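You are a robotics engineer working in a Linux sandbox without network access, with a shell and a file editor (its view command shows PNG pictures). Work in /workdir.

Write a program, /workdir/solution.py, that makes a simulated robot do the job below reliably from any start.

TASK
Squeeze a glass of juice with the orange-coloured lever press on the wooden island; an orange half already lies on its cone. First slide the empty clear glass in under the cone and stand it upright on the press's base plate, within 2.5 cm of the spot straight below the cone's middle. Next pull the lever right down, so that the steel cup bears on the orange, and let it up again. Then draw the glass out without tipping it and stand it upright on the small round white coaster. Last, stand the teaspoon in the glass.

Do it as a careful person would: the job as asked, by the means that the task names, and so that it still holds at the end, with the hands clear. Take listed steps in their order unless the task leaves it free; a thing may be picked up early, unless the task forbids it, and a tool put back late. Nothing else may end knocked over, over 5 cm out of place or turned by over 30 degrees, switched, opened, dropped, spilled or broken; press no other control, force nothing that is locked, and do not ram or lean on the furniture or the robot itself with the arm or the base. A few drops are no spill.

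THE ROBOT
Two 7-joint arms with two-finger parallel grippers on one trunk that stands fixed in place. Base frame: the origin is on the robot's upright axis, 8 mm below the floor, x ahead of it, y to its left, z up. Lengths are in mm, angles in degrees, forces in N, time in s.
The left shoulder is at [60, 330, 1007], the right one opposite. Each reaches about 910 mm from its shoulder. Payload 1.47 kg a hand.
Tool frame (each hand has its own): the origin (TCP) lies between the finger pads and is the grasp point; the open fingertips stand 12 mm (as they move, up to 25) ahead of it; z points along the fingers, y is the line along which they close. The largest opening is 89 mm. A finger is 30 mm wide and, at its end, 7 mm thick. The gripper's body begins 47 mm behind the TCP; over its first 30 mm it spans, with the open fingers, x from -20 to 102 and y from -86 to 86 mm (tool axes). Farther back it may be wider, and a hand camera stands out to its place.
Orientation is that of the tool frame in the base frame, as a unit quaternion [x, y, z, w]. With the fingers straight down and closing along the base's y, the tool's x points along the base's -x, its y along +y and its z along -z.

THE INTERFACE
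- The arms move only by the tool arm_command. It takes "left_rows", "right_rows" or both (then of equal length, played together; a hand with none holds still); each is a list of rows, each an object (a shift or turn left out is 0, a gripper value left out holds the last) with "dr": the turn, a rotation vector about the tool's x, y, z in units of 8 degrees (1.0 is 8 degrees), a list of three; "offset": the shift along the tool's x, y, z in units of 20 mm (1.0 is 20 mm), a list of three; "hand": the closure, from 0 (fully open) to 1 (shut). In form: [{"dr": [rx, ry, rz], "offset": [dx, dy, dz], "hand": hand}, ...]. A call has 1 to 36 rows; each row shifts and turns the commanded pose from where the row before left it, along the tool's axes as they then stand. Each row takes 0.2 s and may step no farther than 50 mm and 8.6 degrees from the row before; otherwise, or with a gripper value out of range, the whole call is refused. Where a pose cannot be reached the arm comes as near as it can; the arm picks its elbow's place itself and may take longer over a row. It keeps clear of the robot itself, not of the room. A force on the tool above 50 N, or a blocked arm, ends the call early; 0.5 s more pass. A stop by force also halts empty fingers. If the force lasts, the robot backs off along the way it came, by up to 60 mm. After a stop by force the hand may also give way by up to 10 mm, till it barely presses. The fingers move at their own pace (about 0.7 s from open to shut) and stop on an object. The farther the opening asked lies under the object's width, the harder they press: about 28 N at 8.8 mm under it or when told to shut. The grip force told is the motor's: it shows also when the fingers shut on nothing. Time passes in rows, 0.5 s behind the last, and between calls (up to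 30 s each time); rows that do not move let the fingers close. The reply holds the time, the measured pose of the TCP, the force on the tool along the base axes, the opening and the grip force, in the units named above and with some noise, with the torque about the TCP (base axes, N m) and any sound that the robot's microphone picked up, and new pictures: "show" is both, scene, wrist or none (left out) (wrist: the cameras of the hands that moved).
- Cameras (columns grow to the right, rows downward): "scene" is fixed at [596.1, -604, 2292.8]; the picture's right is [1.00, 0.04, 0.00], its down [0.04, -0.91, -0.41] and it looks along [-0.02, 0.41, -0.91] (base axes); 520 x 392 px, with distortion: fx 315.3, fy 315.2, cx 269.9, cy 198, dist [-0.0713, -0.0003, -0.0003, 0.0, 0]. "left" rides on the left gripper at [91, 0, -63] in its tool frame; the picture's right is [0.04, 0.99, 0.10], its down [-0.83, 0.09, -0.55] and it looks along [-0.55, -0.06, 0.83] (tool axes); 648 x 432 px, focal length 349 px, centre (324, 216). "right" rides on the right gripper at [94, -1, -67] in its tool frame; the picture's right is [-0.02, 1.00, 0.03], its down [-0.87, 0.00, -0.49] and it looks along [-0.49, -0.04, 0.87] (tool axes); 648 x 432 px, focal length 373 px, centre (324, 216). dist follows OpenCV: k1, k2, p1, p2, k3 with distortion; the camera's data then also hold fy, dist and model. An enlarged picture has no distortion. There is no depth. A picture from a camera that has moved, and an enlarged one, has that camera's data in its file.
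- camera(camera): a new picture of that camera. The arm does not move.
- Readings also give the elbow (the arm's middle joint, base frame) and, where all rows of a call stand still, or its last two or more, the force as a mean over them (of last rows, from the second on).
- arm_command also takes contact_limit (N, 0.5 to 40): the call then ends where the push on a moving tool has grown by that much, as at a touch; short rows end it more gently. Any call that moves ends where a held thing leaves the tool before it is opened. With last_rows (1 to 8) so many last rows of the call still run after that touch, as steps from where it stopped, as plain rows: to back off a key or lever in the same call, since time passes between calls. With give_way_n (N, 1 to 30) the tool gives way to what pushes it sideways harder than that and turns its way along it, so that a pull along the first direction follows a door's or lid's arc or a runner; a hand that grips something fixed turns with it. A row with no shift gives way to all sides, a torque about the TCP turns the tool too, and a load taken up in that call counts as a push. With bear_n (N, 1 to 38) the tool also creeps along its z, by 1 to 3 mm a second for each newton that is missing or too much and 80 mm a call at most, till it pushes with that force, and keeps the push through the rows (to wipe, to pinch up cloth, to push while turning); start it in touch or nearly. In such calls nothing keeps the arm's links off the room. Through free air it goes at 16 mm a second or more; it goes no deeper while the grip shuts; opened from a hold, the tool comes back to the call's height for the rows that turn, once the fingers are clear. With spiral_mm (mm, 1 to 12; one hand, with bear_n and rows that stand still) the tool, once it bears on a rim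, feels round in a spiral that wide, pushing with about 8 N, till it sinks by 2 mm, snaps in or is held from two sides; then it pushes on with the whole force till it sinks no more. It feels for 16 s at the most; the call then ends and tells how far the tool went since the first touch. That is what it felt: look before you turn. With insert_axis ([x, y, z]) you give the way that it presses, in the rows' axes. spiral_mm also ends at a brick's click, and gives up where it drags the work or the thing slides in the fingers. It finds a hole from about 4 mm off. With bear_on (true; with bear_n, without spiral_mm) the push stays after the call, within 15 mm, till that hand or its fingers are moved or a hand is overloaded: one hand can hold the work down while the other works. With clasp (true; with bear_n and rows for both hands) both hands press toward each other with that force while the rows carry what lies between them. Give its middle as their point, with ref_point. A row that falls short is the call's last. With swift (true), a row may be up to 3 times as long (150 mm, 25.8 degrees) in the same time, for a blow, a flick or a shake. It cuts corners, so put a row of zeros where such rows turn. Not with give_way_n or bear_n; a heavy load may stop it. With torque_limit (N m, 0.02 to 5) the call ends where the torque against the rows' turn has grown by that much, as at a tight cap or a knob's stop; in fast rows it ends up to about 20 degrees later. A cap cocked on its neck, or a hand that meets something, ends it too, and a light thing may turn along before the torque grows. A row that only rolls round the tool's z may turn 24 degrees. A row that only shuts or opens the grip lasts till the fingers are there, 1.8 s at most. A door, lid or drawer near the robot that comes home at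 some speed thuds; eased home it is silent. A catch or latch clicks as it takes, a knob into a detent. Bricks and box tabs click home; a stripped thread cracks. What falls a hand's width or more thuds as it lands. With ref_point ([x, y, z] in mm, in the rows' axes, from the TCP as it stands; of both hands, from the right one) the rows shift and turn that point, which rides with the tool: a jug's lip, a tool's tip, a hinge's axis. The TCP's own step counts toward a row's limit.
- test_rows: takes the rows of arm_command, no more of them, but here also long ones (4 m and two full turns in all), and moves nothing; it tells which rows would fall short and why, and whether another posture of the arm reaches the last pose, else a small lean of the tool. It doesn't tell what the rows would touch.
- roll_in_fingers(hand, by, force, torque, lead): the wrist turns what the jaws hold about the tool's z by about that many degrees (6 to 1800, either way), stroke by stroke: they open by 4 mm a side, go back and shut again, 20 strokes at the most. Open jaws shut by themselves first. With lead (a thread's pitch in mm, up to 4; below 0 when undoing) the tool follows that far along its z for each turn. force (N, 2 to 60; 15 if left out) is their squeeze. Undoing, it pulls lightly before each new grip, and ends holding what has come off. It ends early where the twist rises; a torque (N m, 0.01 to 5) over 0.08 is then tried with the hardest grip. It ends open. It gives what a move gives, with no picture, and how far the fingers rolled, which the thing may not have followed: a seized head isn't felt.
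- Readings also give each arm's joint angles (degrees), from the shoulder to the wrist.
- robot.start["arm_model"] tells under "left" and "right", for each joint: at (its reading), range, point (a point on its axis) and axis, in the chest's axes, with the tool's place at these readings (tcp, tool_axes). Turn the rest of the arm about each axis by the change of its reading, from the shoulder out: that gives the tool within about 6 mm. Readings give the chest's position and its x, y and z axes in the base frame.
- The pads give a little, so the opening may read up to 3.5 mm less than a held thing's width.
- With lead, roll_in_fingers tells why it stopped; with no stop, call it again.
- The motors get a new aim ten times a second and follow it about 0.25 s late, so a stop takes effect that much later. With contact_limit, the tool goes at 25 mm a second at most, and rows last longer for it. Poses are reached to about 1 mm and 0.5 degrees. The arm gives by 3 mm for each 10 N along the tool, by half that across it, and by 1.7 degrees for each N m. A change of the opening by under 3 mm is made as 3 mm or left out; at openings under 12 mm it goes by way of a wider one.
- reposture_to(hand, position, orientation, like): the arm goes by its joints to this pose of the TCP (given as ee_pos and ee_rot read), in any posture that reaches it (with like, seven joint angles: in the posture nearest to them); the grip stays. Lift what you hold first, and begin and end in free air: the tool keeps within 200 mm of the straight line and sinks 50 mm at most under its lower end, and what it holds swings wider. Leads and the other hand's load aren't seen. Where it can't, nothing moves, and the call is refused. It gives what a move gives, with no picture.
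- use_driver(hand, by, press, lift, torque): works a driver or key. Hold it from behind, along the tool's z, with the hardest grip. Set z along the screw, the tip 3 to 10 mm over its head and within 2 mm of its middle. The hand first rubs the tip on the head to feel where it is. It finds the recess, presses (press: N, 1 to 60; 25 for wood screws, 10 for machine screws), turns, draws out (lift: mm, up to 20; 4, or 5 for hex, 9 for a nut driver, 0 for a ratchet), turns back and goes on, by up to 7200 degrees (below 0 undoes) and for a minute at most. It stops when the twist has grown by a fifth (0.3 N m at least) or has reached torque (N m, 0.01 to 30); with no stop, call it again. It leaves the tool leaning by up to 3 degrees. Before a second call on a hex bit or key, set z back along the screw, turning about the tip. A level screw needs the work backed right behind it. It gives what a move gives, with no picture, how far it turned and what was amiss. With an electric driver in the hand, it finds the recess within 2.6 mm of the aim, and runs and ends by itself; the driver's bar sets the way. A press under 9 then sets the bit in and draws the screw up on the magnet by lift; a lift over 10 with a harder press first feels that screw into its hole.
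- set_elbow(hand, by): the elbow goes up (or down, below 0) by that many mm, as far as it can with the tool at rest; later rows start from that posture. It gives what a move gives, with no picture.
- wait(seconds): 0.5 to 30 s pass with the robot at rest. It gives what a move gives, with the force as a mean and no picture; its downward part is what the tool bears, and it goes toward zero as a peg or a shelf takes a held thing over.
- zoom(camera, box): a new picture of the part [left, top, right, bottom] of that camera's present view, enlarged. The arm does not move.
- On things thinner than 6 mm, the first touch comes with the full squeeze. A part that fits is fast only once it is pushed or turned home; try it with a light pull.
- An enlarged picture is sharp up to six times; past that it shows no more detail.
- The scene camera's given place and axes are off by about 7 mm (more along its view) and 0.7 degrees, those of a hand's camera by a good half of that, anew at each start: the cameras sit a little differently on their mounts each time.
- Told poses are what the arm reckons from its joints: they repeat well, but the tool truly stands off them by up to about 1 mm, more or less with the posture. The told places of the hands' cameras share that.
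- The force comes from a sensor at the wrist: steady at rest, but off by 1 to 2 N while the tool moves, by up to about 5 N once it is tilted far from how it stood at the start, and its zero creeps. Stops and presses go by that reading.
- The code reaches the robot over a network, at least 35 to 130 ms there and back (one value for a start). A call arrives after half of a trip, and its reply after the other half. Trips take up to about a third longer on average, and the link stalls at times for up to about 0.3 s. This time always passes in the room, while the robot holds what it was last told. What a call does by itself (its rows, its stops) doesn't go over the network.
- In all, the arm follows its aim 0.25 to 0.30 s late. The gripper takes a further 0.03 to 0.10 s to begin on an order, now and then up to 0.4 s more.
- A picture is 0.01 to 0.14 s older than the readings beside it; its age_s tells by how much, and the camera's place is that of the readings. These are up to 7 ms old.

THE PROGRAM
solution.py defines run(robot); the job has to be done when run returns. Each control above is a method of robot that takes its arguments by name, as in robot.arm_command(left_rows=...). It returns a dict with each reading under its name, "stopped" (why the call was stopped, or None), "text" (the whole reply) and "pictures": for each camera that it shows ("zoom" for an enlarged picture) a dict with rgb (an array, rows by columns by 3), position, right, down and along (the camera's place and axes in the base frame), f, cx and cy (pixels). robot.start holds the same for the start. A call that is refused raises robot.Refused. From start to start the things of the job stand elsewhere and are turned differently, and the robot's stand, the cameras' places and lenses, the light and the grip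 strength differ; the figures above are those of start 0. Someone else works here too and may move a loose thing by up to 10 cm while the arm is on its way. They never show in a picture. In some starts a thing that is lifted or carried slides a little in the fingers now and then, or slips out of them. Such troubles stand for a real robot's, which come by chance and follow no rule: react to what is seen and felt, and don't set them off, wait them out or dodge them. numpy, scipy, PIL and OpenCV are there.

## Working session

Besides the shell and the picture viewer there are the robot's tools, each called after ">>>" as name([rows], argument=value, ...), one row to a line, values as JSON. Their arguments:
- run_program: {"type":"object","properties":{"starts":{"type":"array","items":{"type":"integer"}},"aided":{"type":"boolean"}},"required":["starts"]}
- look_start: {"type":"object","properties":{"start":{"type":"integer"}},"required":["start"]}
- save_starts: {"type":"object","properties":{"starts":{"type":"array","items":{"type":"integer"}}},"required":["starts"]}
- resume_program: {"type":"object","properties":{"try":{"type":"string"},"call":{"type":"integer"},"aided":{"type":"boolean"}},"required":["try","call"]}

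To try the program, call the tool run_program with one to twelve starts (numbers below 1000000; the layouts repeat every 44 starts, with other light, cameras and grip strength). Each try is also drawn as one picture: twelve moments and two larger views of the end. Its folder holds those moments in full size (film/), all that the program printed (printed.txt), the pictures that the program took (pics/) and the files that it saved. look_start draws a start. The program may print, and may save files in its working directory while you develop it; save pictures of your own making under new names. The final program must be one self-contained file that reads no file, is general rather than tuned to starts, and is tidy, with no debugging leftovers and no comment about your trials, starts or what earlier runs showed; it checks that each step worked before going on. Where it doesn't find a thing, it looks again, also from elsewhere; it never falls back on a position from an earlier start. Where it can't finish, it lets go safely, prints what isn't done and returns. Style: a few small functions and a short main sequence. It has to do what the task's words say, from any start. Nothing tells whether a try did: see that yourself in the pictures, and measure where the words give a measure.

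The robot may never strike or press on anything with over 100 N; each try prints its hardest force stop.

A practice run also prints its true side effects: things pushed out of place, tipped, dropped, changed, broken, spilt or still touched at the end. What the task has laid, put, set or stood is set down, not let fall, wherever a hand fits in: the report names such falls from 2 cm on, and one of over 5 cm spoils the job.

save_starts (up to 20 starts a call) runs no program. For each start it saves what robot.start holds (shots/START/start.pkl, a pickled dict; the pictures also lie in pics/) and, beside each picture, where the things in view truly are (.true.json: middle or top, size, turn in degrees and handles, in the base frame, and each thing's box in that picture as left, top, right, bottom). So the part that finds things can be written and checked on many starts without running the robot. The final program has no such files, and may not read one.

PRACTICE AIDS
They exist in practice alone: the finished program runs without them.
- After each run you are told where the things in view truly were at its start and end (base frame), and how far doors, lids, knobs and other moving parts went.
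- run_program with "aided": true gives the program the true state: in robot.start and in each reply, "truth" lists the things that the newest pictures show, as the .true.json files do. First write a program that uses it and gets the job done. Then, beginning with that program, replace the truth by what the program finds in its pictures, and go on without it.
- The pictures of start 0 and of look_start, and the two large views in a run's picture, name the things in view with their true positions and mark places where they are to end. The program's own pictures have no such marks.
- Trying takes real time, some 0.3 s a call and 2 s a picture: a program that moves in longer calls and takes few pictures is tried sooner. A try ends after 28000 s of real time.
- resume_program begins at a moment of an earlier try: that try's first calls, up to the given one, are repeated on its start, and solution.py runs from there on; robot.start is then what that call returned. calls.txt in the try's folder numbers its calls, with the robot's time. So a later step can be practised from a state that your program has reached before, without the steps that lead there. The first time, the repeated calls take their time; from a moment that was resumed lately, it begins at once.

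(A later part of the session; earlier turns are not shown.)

```bash
cd /workdir && cat build.sh && wc -l dev/p_*.py && cat dev/p_head.py dev/p_dev.py dev/p_geom.py dev/p_arm.py
```

```text
#!/bin/bash
cd /workdir/dev
if [ "$1" = final ]; then cat p_head.py p_geom.py p_arm.py p_plan.py p_motion.py p_pic.py p_see.py p_cell.py p_job.py | grep -v '#DEV' > ../solution.py
else cat p_head.py p_dev.py p_geom.py p_arm.py p_plan.py p_motion.py p_pic.py p_see.py p_cell.py p_job.py > ../solution.py; fi
python3 -m py_compile ../solution.py && wc -l ../solution.py
  137 dev/p_arm.py
  178 dev/p_cell.py
   11 dev/p_dev.py
   96 dev/p_geom.py
   54 dev/p_head.py
  270 dev/p_job.py
  124 dev/p_motion.py
   88 dev/p_pic.py
  168 dev/p_plan.py
  220 dev/p_see.py
 1346 total
"""Squeeze a glass of juice with the lever press, stand it on the coaster and put the teaspoon in."""
from dataclasses import dataclass, replace
from functools import cached_property
from typing import Callable

import cv2
import numpy as np
from scipy import ndimage
from scipy.spatial.transform import Rotation

UP = np.array([0.0, 0.0, 1.0])
RNG = np.random.default_rng(0)

# The arm's links (mm), each in the frame of the joint before it.
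UPPER_ARM = np.array([52.5, 0.0, 293.0])
FOREARM = np.array([-77.5, 0.0, 342.5])
WRIST = np.array([-76.0, 0.0, 246.7])
HALF_TURN = np.diag([-1.0, -1.0, 1.0])
# Balls (x, y, z, radius) that cover the hand without its fingers, the forearm and the upper arm.
HAND_BALLS = np.array([[0, 72, -60, 15], [0, -72, -60, 15], [0, 26, -70, 26], [0, -26, -70, 26],
                       [0, 20, -112, 33], [0, -20, -112, 33], [90, 0, -83, 18], [55, 0, -110, 14],
                       [0, 0, -160, 39], [0, 0, -203, 38], [0, 0, -245, 38], [45, 0, -225, 40]], float)
FOREARM_BALLS = np.array([[-77, 45, 342, 44], [-77, -45, 342, 44], [-77, 40, 270, 44], [-77, -40, 270, 44],
                          [-77, 0, 200, 55], [-77, 0, 130, 55], [-45, 0, 60, 75], [0, 0, 0, 85]], float)
UPPER_ARM_BALLS = np.array([[10, 0, 210, 60], [0, 0, 130, 65], [0, 0, 60, 75], [0, 0, 0, 80]], float)
MAST = ([-100.0, 0.0, 700.0], [-70.0, 0.0, 1550.0])
STRETCHED = 36.0
OPEN, PINCH_OPENING, FINGER_TIP = 89.0, 36.0, 24.0
CAMERA_PLACE, CAMERA_DIP = np.array([90.0, 0.0, -65.0]), 30.0
# The silhouette of an open finger in its camera: lines (from, to, outward) in the tool's frame.
FINGER_EDGES = [([16.3, 51, -1], [16.3, 51, 7], [0, 1, 0]), ([16.3, 50, 9], [16.3, 47, 9], [0, 0, 1.4]),
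                ([11.3, 44.4, 10], [-8.7, 44.4, 10], [0, -1, 0.5]), ([-14, 44.4, 2], [-14, 44.4, -11], [0, -1, 0])]

# The press, in its own frame: origin on the table below the cone, x along the lever's axle, y to the back.
PLATE_HALF, PLATE_MIDDLE, PLATE_CORNER, PLATE_TOP = np.array([85.0, 125.0]), np.array([0.0, 20.0]), 35.0, 18.0
PIVOT = np.array([32.0, 110.0, 355.0])
LEVER_LENGTH, LEVER_REST, LEVER_FREE, LEVER_TRAVEL = 240.0, 8.4, 68.0, 85.0
LEVER_PUSH = 34.0

GLASS_WIDTHS, SPOON_WIDTHS = (50, 74), (4, 20)
USUAL_TABLE_HEIGHT, CLUTTER_HEIGHT = 900.0, 125.0
MAP_RADIUS, MAP_PITCH = 1300.0, 5.0
MOVED = 135.0
TOO_NEAR = 100.0
ATTEMPTS = 16
COASTER_TOP = 5.5
GLASS_RADIUS, GLASS_HEIGHT, GLASS_FLOOR = 31.3, 86.0, 8.0
# The glass is held this far above its foot and ahead of the TCP, and carried just clear of the plate.
GRIP_HEIGHT, GRIP_AHEAD, CARRY_HEIGHT = 58.0, 4.0, PLATE_TOP + 9.0


class Trouble(Exception):
    """A step could not be done."""



import time as _time
np.set_printoptions(precision=1, suppress=True, linewidth=170)
_N = [0]
def note(*a):
    with open("log.txt", "a") as f: print(*[round(float(x), 1) if isinstance(x, (float, np.floating)) else x for x in a], file=f)
def draw_map(cell, view, taken):
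    im = np.nan_to_num(view.rgb); im[taken & ~ndimage.binary_erosion(taken)] = [0, 255, 255]
    im[np.abs(cell.depth(raster(cell.table * UP, MAP_RADIUS, MAP_PITCH))) < 3] = [255, 0, 255]
    _N[0] += 1; cv2.imwrite("map%d.png" % _N[0], im[::-1, 220:, ::-1].clip(0, 255).astype(np.uint8))

# ---------------------------------------------------------------- geometry

def norm(v):
    return np.linalg.norm(v, axis=-1)


def apart(a, b):
    """Distance as seen from above."""
    return norm((a - b)[..., :2])


def turn(axis, degrees):
    """Rotation matrices about axis 0, 1 or 2."""
    angle = np.radians(degrees)
    i, j = (axis + 1) % 3, (axis + 2) % 3
    m = np.zeros(np.shape(angle) + (3, 3))
    m[..., axis, axis] = 1
    m[..., i, i] = m[..., j, j] = np.cos(angle)
    m[..., j, i] = np.sin(angle)
    m[..., i, j] = -m[..., j, i]
    return m


def transposed(m):
    return np.swapaxes(m, -1, -2)


def rotated(m, v):
    return np.einsum("...ij,...j->...i", m, v)


def pose_of(position, axes):
    """4 x 4 poses from positions and rotation matrices."""
    m = np.zeros(np.broadcast_shapes(np.shape(position)[:-1], np.shape(axes)[:-2]) + (4, 4))
    m[..., :3, :3], m[..., :3, 3], m[..., 3, 3] = axes, position, 1
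    return m


def placed(pose, points):
    """Points given in a pose's frame, in the base frame."""
    return np.asarray(points) @ transposed(pose[..., :3, :3]) + pose[..., None, :3, 3]


def shifted(pose, ahead=0.0, up=0.0):
    """The pose moved along its own z and along the vertical."""
    step = np.asarray(ahead)[..., None] * pose[..., :3, 2] + np.asarray(up)[..., None] * UP
    return pose_of(pose[..., :3, 3] + step, pose[..., :3, :3])


def pointing(heading, dip):
    """Tool axes with the fingers along a compass heading, dipped below level, and the camera on top."""
    return turn(2, heading) @ turn(1, 90.0 + np.asarray(dip)) @ HALF_TURN


def heading_of(v):
    return np.degrees(np.arctan2(v[..., 1], v[..., 0]))


def at_height(xy, z):
    xy = np.asarray(xy)[..., :2]
    return np.concatenate([xy, np.broadcast_to(z, xy.shape[:-1])[..., None]], axis=-1)


def between(a, b, step=25.0, swing=7.0):
    """Poses along the straight way from a to b, b included."""
    shift = b[..., :3, 3] - a[..., :3, 3]
    spin = Rotation.from_matrix(transposed(a[..., :3, :3]) @ b[..., :3, :3]).as_rotvec()
    count = int(max(np.max(norm(shift)) / step, np.degrees(np.max(norm(spin))) / swing)) + 1
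    return [pose_of(a[..., :3, 3] + shift * t, a[..., :3, :3] @ Rotation.from_rotvec(spin * t).as_matrix())
            for t in np.arange(1, count + 1) / count]


def to_rod(points, a, b):
    """Distance of points from the line segment a-b."""
    a, along = np.asarray(a, float), np.subtract(b, a)
    t = np.clip((points - a) @ along / (along @ along), 0, 1)
    return norm(points - a - t[..., None] * along)


def to_slab(sideways, z, low, high):
    """Distance from an upright prism, given the distance from its outline."""
    over = np.maximum(low - z, z - high)
    return np.hypot(np.maximum(sideways, 0), np.maximum(over, 0)) + np.minimum(np.maximum(sideways, over), 0)


def to_plate(xy):
    """Distance from the outline of the press's plate, in the press's frame."""
    d = np.abs(xy - PLATE_MIDDLE) - (PLATE_HALF - PLATE_CORNER)
    return norm(np.maximum(d, 0)) + np.minimum(d.max(axis=-1), 0) - PLATE_CORNER


def lever_frame(angle):
    """The lever's frame in the press's frame, z along the lever, when it is pulled by this angle."""
    return pose_of(PIVOT, turn(0, LEVER_REST + angle))


# ---------------------------------------------------------------- the arms

class Arm:
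    """One arm: its readings, its commands and its kinematics (joint angles in degrees, many at once)."""

    def __init__(self, robot, name, readings):
        self.robot, self.name, self.readings = robot, name, readings
        model = readings["arm_model"][name]
        self.shoulder = np.add(readings["chest position"], model["point"][0])
        self.limits = np.array(model["range"]).T
        self.signs = np.where(np.arange(7) % 2, 1.0, np.sign(model["axis"][0][2]))
        self.aim, self.camera_error = self.pose, np.zeros(3)
        self.parked = self.joints
        self.parked[0] = np.clip(self.parked[0] + 75 * np.sign(self.shoulder[1]), -155, 155)

    @property
    def joints(self):
        return self.signs * self.readings[self.name + "_joint angles"]

    @property
    def pose(self):
        axes = Rotation.from_quat(self.readings[self.name + "_ee_rot"]).as_matrix()
        return pose_of(self.readings[self.name + "_ee_pos"], axes)

    @property
    def opening(self):
        return self.readings[self.name + "_width"]

    @property
    def force(self):
        return np.array(self.readings[self.name + "_force"])

    def send(self, rows, **options):
        """Play rows; returns why they ended early, or None."""
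        reply = self.robot.arm_command(**{self.name + "_rows": rows}, **options)
        self.readings.update(reply)
        _x = [l for l in reply["text"].split("\n") if l and not l.startswith(("left_", "right_", "chest", "time", "left joints", "right joints"))]  #DEV
        if _x or reply["stopped"]: note("      >", reply["time_s"], reply["stopped"], _x)  #DEV
        return reply["stopped"] or ("out of reach" if "out of reach" in reply["text"] else None)

    def move(self, *goals, step=35.0, swing=8.0, **options):
        """Go straight from pose to pose, in rows of this size; returns why the arm stopped early, or None."""
        path = [self.aim]
        for goal in goals:
            path += between(path[-1], goal, step, swing)
        for first in range(0, len(path) - 1, 36):
            part = np.array(path[first:first + 37])
            changes = np.linalg.inv(part[:-1]) @ part[1:]
            spins = Rotation.from_matrix(changes[:, :3, :3]).as_rotvec(degrees=True)
            stop = self.send([{"offset": (change[:3, 3] / 20).tolist(), "dr": (spin / 8).tolist()}
                              for change, spin in zip(changes, spins)], **options)
            self.aim = part[-1]
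            if stop:
                turned = np.abs(self.aim - self.pose)[:3, :3].max() > 0.015
                self.aim = self.pose if turned else pose_of(self.pose[:3, 3], self.aim[:3, :3])
                return stop
        return None

    def go(self, *goals, **options):
        stop = self.move(*goals, **options)
        if stop:
            raise Trouble(f"the {self.name} arm stopped: {stop}")

    def lower(self, distance):
        """Go down gently, by this much at most; returns whether something was touched."""
        return bool(self.move(shifted(self.aim, up=-distance), step=2 if distance < 80 else 4, contact_limit=3))

    def open_to(self, width):
        self.send([{"hand": float(np.clip(1 - width / OPEN, 0, 1))}, {}])

    def holds(self, least, most):
        return least < self.opening < most and self.readings[self.name + "_finger_force"] > 8

    def grip(self, least, most):
        """Shut the fingers on something of a width between these two."""
        self.open_to(0)
        note("   grip", self.opening, self.readings[self.name + "_finger_force"], self.force)  #DEV
        if not self.holds(least, most):
            raise Trouble(f"the {self.name} hand got no proper grip")

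    def rest(self, seconds=0.5):
        self.readings.update(self.robot.wait(seconds=seconds))

    def links(self, joints):
        """The axes of the seven links, and the elbow, the wrist and the tool's pose."""
        axes = [turn(2, joints[..., 0])]
        for i in range(1, 7):
            axes.append(axes[-1] @ turn(2 - i % 2, joints[..., i]))
        elbow = self.shoulder + axes[2] @ UPPER_ARM
        wrist = elbow + axes[3] @ FOREARM
        return axes, elbow, wrist, pose_of(wrist + axes[5] @ WRIST, axes[6] @ HALF_TURN)

    def tool(self, joints):
        return self.links(joints)[3]

    def balls(self, joints, opening=OPEN):
        """Centres and radii of the balls that cover the arm: fingers, hand, forearm, upper arm."""
        axes, elbow, _, tool = self.links(joints)
        fingers = np.array([[0, side * (opening / 2 + 3), z, 15] for side in (1, -1) for z in (3, -25)])
        parts = [(tool, fingers), (tool, HAND_BALLS), (pose_of(elbow, axes[3]), FOREARM_BALLS),
                 (pose_of(self.shoulder, axes[2]), UPPER_ARM_BALLS)]
        return (np.concatenate([placed(frame, balls[:, :3]) for frame, balls in parts], axis=-2),
                np.concatenate([balls[:, 3] for _, balls in parts]))

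    def any_posture(self, poses):
        """For each pose one of the postures that reach it, picked by chance; NaN where the pick fails."""
        count = len(poses)
        q7 = RNG.uniform(*self.limits[:, 6], count)
        hand = poses[:, :3, :3] @ HALF_TURN @ turn(2, -q7)
        reach = poses[:, :3, 3] - self.shoulder - hand @ WRIST
        upper, fore = norm(UPPER_ARM), norm(FOREARM)
        with np.errstate(invalid="ignore"):
            bend = np.arccos((norm(reach) ** 2 - upper ** 2 - fore ** 2) / (2 * upper * fore))
            q4 = np.degrees(bend + np.arcsin(UPPER_ARM[0] / upper) - np.arcsin(FOREARM[0] / fore))
            in_fore, in_hand = turn(1, -q4) @ UPPER_ARM + FOREARM, rotated(transposed(hand), reach)
            flex = np.arccos(in_fore[:, 2] / np.hypot(in_hand[:, 0], in_hand[:, 2]))
        q6 = np.degrees(RNG.choice([-1, 1], count) * flex - np.arctan2(in_hand[:, 0], in_hand[:, 2]))
        q5 = heading_of(in_fore) - heading_of(rotated(turn(1, q6), in_hand))
        top = hand @ turn(1, -q6) @ turn(2, -q5) @ turn(1, -q4)
        side = RNG.choice([-1, 1], (count, 1))
        q1, q3 = heading_of(side * top[:, :, 2]), heading_of(side * top[:, 2] * [-1, 1, 1])
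        q2 = side[:, 0] * np.degrees(np.arccos(np.clip(top[:, 2, 2], -1, 1)))
        return (np.stack([q1, q2, q3, q4, q5, q6, q7], axis=1) + 180) % 360 - 180

    def stepped(self, joints, poses):
        """The postures after a short step to these poses, made with the least joint motion, as the arm does."""
        axes, elbow, wrist, tool = self.links(joints)
        tip = tool[:, :3, 3]
        spins = np.stack([axes[i][:, :, 2 - i % 2] for i in range(7)], axis=1)
        levers = np.stack([tip - p for p in [self.shoulder] * 3 + [elbow, wrist, wrist, tip]], axis=1)
        effect = np.concatenate([np.cross(spins, levers) / 1000, spins], axis=2)
        twist = 0.5 * np.cross(transposed(tool[:, :3, :3]), transposed(poses[:, :3, :3])).sum(axis=1)
        error = np.concatenate([(poses[:, :3, 3] - tip) / 1000, twist], axis=1)[..., None]
        step = effect @ np.linalg.solve(transposed(effect) @ effect + 1e-6 * np.eye(6), error)
        return joints + np.degrees(step[..., 0])
```

```bash
cd /workdir && cat dev/p_plan.py dev/p_motion.py
```

```text
# ---------------------------------------------------------------- planning

def room_distance(cell, points, skip=()):
    """Distance of points from the things on the table, but for those named in skip."""
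    height = points[..., 2] - cell.table
    local = (points - cell.press[:3, 3]) @ cell.press[:3, :3]
    gaps = [to_slab(to_plate(local[..., :2]), height, -99, PLATE_TOP),
            to_slab(norm(local[..., :2]) - 60, height, 158, 300),
            to_slab(np.hypot(local[..., 0], local[..., 1] - PIVOT[1]) - 14, height, 0, PIVOT[2]),
            to_rod(local, [0, 0, 165], [0, PIVOT[1], 165]) - 16,
            to_rod(local, [0, 0, 300], [0, PIVOT[1], 345]) - 30]
    if "clutter" not in skip:
        gaps.append(to_slab(cell.to_clutter(points), height, -99, CLUTTER_HEIGHT))
    if "lever" not in skip:
        gaps.append(to_rod(local, *placed(lever_frame(0), [[0, 0, 0], [0, 0, LEVER_LENGTH]])) - 15)
    if "glass" not in skip and cell.glass is not None:
        gaps.append(to_slab(apart(points, cell.glass) - 35, height, 0, cell.glass[2] - cell.table + 92))
    return np.min(gaps, axis=0)


def risk(cell, arm, joints, skip=(), opening=OPEN, load=0.0, margin=0.0):
    """How near postures come to a joint's end, the room or the robot: 0 well clear, TOO_NEAR or more too near.

    load is the radius of a ball round the tool that covers what it carries.
    """
    centres, radii = arm.balls(joints, opening)
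    hand, moving = 4 + len(HAND_BALLS), len(radii) - len(UPPER_ARM_BALLS)
    points, size = centres[:, :moving], radii[:moving]
    tip = centres[:, [0, 2]].mean(axis=1, keepdims=True)
    other = cell.arms[arm is cell.arms[0]]
    other_centres, other_radii = other.balls(other.joints)
    squares = (points ** 2).sum(-1)[..., None] - 2 * points @ other_centres.T + (other_centres ** 2).sum(-1)
    room = [room_distance(cell, points, skip) - size,
            points[:, 4:, 2] - size[4:] - cell.table - 8,
            tip[..., 2] - cell.table,
            (np.sqrt(np.abs(squares)) - other_radii).min(axis=-1) - size - 20]
    if load:
        room.append(room_distance(cell, at_height(tip, np.maximum(tip[..., 2], cell.table + 90)), skip) - load)
    outer, outer_size = points[:, :hand + 2], size[:hand + 2]
    body = [to_rod(outer, arm.shoulder - 300 * UP, arm.shoulder) - 80 - outer_size,
            norm(outer - centres[:, [moving]]) - 60 - outer_size,
            norm(outer - centres[:, [moving + 1]]) - 65 - outer_size,
            to_rod(points, *MAST) - 70 - size]
    angles = [joints - arm.limits[0] - 6, arm.limits[1] - joints - 6, joints[:, [3]] - STRETCHED]
    slack = np.concatenate([(g - margin) / 35 for g in room] + [g / 35 for g in body] + [a / 20 for a in angles], 1)
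    least = slack.min(axis=1)
    return np.where(least > 0, (np.maximum(1 - slack, 0) ** 3).sum(axis=1), TOO_NEAR * (1 - least))


def rehearse(cell, arm, joints, legs, limit=TOO_NEAR):
    """The cost of each variant of a motion, infinite where it fails.

    Each leg is a pair: the poses that the variants go to in a straight line, and the options for risk.
    """
    cost, alive, start = np.zeros(len(joints)), np.arange(len(joints)), arm.tool(joints)
    allowed = np.maximum(risk(cell, arm, joints, **legs[0][1]) + 2, limit)
    for goal, options in legs:
        live, worst = np.arange(len(alive)), np.zeros(len(alive))
        for pose in between(start[alive], goal[alive], 30.0, 8.0):
            moved = arm.stepped(joints, pose[live])
            travel, danger, who = norm(moved - joints), risk(cell, arm, moved, **options), alive[live]
            keep = (travel < 30) & (danger < allowed[who])
            allowed[who] = np.clip(danger + 2, limit, allowed[who])
            cost[who] += np.where(keep, travel / 200, np.inf)
            worst[live] = np.maximum(worst[live], np.minimum(danger, 10))
            joints, live = moved[keep], live[keep]
            if not len(live):
                return cost
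        cost[alive] += worst
        alive, start = alive[live], goal
    return cost


def promising(cell, arm, motion, count):
    """The best of many chance variants of a motion for this arm: their costs, choices and first postures.

    motion(arm, choices) gives the legs by name and a cost of its own for each row of choices between -1 and 1.
    """
    choices = RNG.uniform(-1, 1, (20 * count, 8))
    legs, cost = motion(arm, choices)
    first, options = next(iter(legs.values()))
    spans = [norm(poses[:, :3, 3] - WRIST[2] * poses[:, :3, 2] - arm.shoulder) for poses, _ in legs.values()]
    which = np.flatnonzero((np.max(spans, axis=0) < norm(UPPER_ARM) + norm(FOREARM) + 40) & np.isfinite(cost))
    which = np.resize(which, 20 * count * bool(len(which)))
    joints = arm.any_posture(first[which])
    usable = np.flatnonzero(((joints > arm.limits[0]) & (joints < arm.limits[1])).all(axis=1))[:3 * count]
    usable = usable[risk(cell, arm, joints[usable], **options) < TOO_NEAR][:count] if len(usable) else usable
    if not len(usable):
        return np.zeros(0), choices[:0], joints[:0]
    choices, joints = choices[which[usable]], joints[usable]
    legs, cost = motion(arm, choices)
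    cost = cost + rehearse(cell, arm, joints, list(legs.values())) + norm(joints - arm.joints) / 200
    best = np.argsort(cost)[:min(20, np.isfinite(cost).sum())]
    return cost[best], choices[best], joints[best]


def best_way(cell, arm, motion, choices, goals, count):
    """The cheapest of many ways to one of these postures and on through its variant: cost, choices and poses."""
    which = np.resize(np.arange(len(goals)), count)
    start, goals = np.tile(arm.joints, (count, 1)), goals[which]
    detour = RNG.normal(0, 1, (count, 7)) * np.linspace(0, 60, count)[:, None]
    way = [(arm.tool(start + t * (goals - start) + 4 * t * (1 - t) * detour), {"margin": 12.0 * (t < 0.9)})
           for t in np.linspace(0, 1, 9)[1:]]
    legs, cost = motion(arm, choices[which])
    cost = cost + rehearse(cell, arm, start, way + list(legs.values()))
    best = np.argmin(cost)
    return cost[best], choices[which[[best]]], [poses[best] for poses, _ in way]


def plan(cell, motion, arms=None):
    """The best Move that makes a motion, or None."""
    for count in (400, 1500):
        options = [(arm, *promising(cell, arm, motion, count)) for arm in arms or cell.arms]
        found, least = None, np.inf
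        for arm, costs, choices, goals in sorted((o for o in options if len(o[1])), key=lambda o: o[1][0]):
            if costs[0] < least:
                cost, choice, way = best_way(cell, arm, motion, choices, goals, count // 2)
                if cost < least:
                    found, least = Move(cell, arm, motion, choice, way, []), cost
        if found:
            note("plan", motion.__qualname__.split(".")[0], found.arm.name, "%.1f" % least, count, found.choice[0, :6].round(2).tolist())  #DEV
            return found
    note("NOPLAN", motion.__qualname__.split(".")[0])  #DEV
    return None


def begin(cell, motions, purpose):
    """Plan the first of these motions that can be made and take the arm to its beginning."""
    for motion in motions:
        move = plan(cell, motion)
        if move:
            move.arm.go(*move.way, step=48)
            return move
    raise Trouble("no arm can " + purpose)


@dataclass
class Move:
    """A planned motion, with the way to its beginning and the trail of poses that it has passed."""
    cell: "Cell"
    arm: Arm
    motion: Callable
    choice: np.ndarray
    way: list
    trail: list

    def pose(self, leg):
        return self.motion(self.arm, self.choice)[0][leg][0][0]

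    def go(self, *legs, **options):
        for leg in legs:
            self.trail.append(self.arm.aim)
            self.arm.go(self.pose(leg), **options)
            note("  ", leg, self.arm.pose[:3, 3], "w", self.arm.opening, "F", self.arm.force)  #DEV

    def adjust(self, first, settled=0):
        """Plan anew from this leg on, as things stand now; so many of the first choices can't change any more."""
        changes = np.linspace(0, 1, 200)[:, None] ** 2 * RNG.normal(size=(200, 8))
        changes[:, :settled] = 0
        choices = np.clip(self.choice + changes, -1, 1)
        legs, cost = self.motion(self.arm, choices)
        rest = list(legs.values())[list(legs).index(first):]
        cost = cost + rehearse(self.cell, self.arm, np.tile(self.arm.joints, (200, 1)), rest, 1.15 * TOO_NEAR)
        if not np.isfinite(cost).any():
            raise Trouble("the planned way is no longer open")
        self.choice = choices[[np.argmin(cost + 4 * np.sqrt(norm(changes)))]]


# ---------------------------------------------------------------- motions

def over_the_edge(cell, *poses):
    """A cost for carrying something near or beyond the table's edge."""
    return sum(np.clip(1 - cell.depth(pose[..., :3, 3]) / 60, 0, 2) ** 2 for pose in poses)


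def view_motion(target, distance, heading=None):
    """Look down on a target with a hand's camera."""
    def motion(arm, u):
        toward = (heading_of(target - arm.shoulder) if heading is None else heading) + 110 * u[:, 0]
        dip = 48 + 14 * u[:, 1]
        axes, eye = pointing(toward, dip - CAMERA_DIP), target - distance * pointing(toward, dip)[..., 2]
        return {"view": (pose_of(eye - axes @ CAMERA_PLACE, axes), {"margin": 20.0})}, u[:, 1] ** 2
    return motion


def park_motion(arm, u):
    return {"parked": (np.tile(arm.tool(arm.parked), (len(u), 1, 1)), {})}, 0.0


def touch_motion(spot):
    """Come straight down on a spot with the fingertips."""
    def motion(arm, u):
        touch = pose_of(spot + FINGER_TIP * UP, pointing(180 * u[:, 0], 90.0))
        return {"above": (shifted(touch, up=100), {}), "near": (shifted(touch, up=35), {}), "touch": (touch, {})}, 0.0
    return motion


def glass_motion(cell, goal):
    """Take the glass from the side, carry it level and low to goal(), set it down and draw back."""
    def grip(foot, heading):
        return shifted(pose_of(foot + GRIP_HEIGHT * UP, pointing(heading, 3.0)), -GRIP_AHEAD)

    def carried(foot, heading):
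        return grip(at_height(foot, cell.table + CARRY_HEIGHT), heading)

    def motion(arm, u):
        source, target = cell.glass, goal()
        first = heading_of(source - arm.shoulder) + 110 * u[:, 0]
        last = heading_of(target - arm.shoulder) + 110 * u[:, 1]
        from_cone, to_cone = apart(source, cell.spot) < 80, apart(target, cell.spot) < 80
        target = target - 5.0 * to_cone * pointing(last, 0.0)[..., 2]
        take, lifted = grip(source, first), carried(source, first)
        leave, over = grip(target, last), carried(target, last)
        out, entry = shifted(lifted, -80.0 * from_cone), shifted(over, -80.0 * to_cone)
        via = carried((out + entry)[:, :2, 3] / 2 + 170 * u[:, 2:4] ** 3, (first + last) / 2 + 30 * u[:, 4] ** 3)
        free, holding = {"skip": ["glass"]}, {"skip": ["glass"], "opening": 64.0, "load": 36.0}
        return {"standoff": (shifted(take, -130, 60), {}), "near": (shifted(take, -75, 5), {}), "take": (take, free),
                "lifted": (lifted, holding), "out": (out, holding), "via": (via, holding), "entry": (entry, holding),
                "over": (over, holding), "leave": (leave, free), "back": (shifted(leave, -75, 3), free),
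                "clear": (shifted(leave, -130, 60), free)}, over_the_edge(cell, out, via, entry)
    return motion


def lever_hold(u, angle):
    """The tool's pose in the lever's frame. While the lever goes lightly, the hand may swivel on the round grip."""
    swivel = min(angle / LEVER_FREE, 1.0) * u[:, 4:6] ** 3
    around, rise = 90 + 130 * u[:, 0] + 100 * swivel[:, 0], np.clip(15 + 45 * u[:, 1] + 90 * swivel[:, 1], -30, 75)
    return pose_of((205 + 20 * u[:, 2:3]) * UP, pointing(around, -rise) @ turn(2, 180.0 * (u[:, 3] > 0.5)))


def lever_motion(cell):
    """Take the lever by its grip, lead it right down and up again, and draw back."""
    def motion(arm, u):
        angles, holding = np.linspace(0, LEVER_TRAVEL, 6), {"skip": ["lever"], "opening": 30.0}
        holds = np.array([lever_hold(u, angle) for angle in angles])
        arc = list(cell.press @ lever_frame(angles)[:, None] @ holds)
        gap = to_rod(placed(holds, HAND_BALLS[:, :3]), 0 * UP, LEVER_LENGTH * UP) - HAND_BALLS[:, 3] - 13
        by_friction, slant = 1 - holds[-1, :, 1, 1] ** 2, holds[[0, -1], :, 2, 2]
        cost = 6 * by_friction + (slant ** 2).sum(axis=0) + 4 * norm(u[:, 4:6] ** 3) + 0.3 * (u[:, 2] - 0.6) ** 2
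        legs = {"standoff": (shifted(arc[0], -90), {}), "take": (arc[0], {"skip": ["lever"]}),
                **{i: (pose, holding) for i, pose in enumerate(arc[1:] + arc[-2::-1])},
                "clear": (shifted(arc[0], -90), {"skip": ["lever"]})}
        return legs, np.where(gap.min(axis=(0, 2)) > 4, cost, np.inf)
    return motion


def pinch(tilt, flip):
    """The tool's pose in the frame of a point on the table, when the tilted fingertips pinch there."""
    axes = turn(1, 180.0 + tilt)
    corner = np.stack([-11.5 * np.clip(tilt / 12.0, -1, 1), 0 * tilt, FINGER_TIP - 3.5 + 0 * tilt], axis=-1)
    position = -rotated(axes, corner)
    position[..., 2] = 3.5 + 11.5 * np.abs(axes[..., 2, 0]) - (FINGER_TIP - 3.5) * axes[..., 2, 2]
    return pose_of(position, axes @ turn(2, 180.0 * flip))


def spoon_motion(cell):
    """Pinch the end of the spoon's handle, turn the bowl down, lower it into the glass and draw back."""
    def motion(arm, u):
        tilt, lean, half = 12 * u[:, 0] ** 3, 18 * u[:, 2], cell.spoon_length / 2
        hold = pose_of([half - 13.0, 0, 0], np.eye(3)) @ pinch(tilt, u[:, 1] > 0)
        take, axes = cell.spoon @ hold, turn(2, 180 * u[:, 3]) @ turn(1, lean - 90.0)
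        tip = cell.glass + GLASS_FLOOR * UP - at_height(40 * axes[..., 0] + 4 * axes[..., 2], 0.0)
        leave = pose_of(tip + half * axes[..., 0], axes) @ hold
        raised, over = shifted(take, up=150), shifted(leave, up=105)
        spin = Rotation.from_matrix(transposed(raised[:, :3, :3]) @ over[:, :3, :3]).as_rotvec()
        midway = raised[:, :3, :3] @ Rotation.from_rotvec(spin / 2).as_matrix()
        via = pose_of(at_height((raised + over)[:, :2, 3] / 2 + 100 * u[:, 4:6] ** 3, over[:, 2, 3]),
                      turn(2, 90 * u[:, 6] ** 3) @ midway)
        narrow, holding = {"opening": 40.0}, {"opening": 12.0}
        inside = {"opening": 30.0, "skip": ["glass"]}
        legs = {"above": (shifted(take, up=90), narrow), "near": (shifted(take, up=35), narrow),
                "take": (take, narrow), "raised": (raised, narrow), "via": (via, holding), "over": (over, holding),
                "leave": (leave, inside), "back": (shifted(leave, -80, 25), inside),
                "clear": (shifted(leave, -110, 70), inside)}
        return legs, (tilt / 8) ** 2 + (lean / 25) ** 2 + over_the_edge(cell, via)
    return motion


def fetch_motion(cell, spot):
    """Pinch the spoon's handle with a leaning hand and lay the spoon down on a spot."""
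    def motion(arm, u):
        tilt, skew = 58 * u[:, 0], 30 * u[:, 2]
        hold, narrow = pose_of([20.0, 0, 0], turn(2, skew)) @ pinch(tilt, u[:, 1] > 0), {"opening": 45.0}
        take, leave = cell.spoon @ hold, pose_of(spot, cell.spoon[:3, :3]) @ hold
        legs = {"above": (shifted(take, -70, 30), narrow), "near": (shifted(take, up=25), narrow),
                "take": (take, narrow), "raised": (shifted(take, up=18), narrow),
                "over": (shifted(leave, up=18), narrow), "leave": (leave, narrow),
                "clear": (shifted(leave, -40, 60), narrow)}
        return legs, (tilt / 45) ** 2 + (skew / 15) ** 2
    return motion
```

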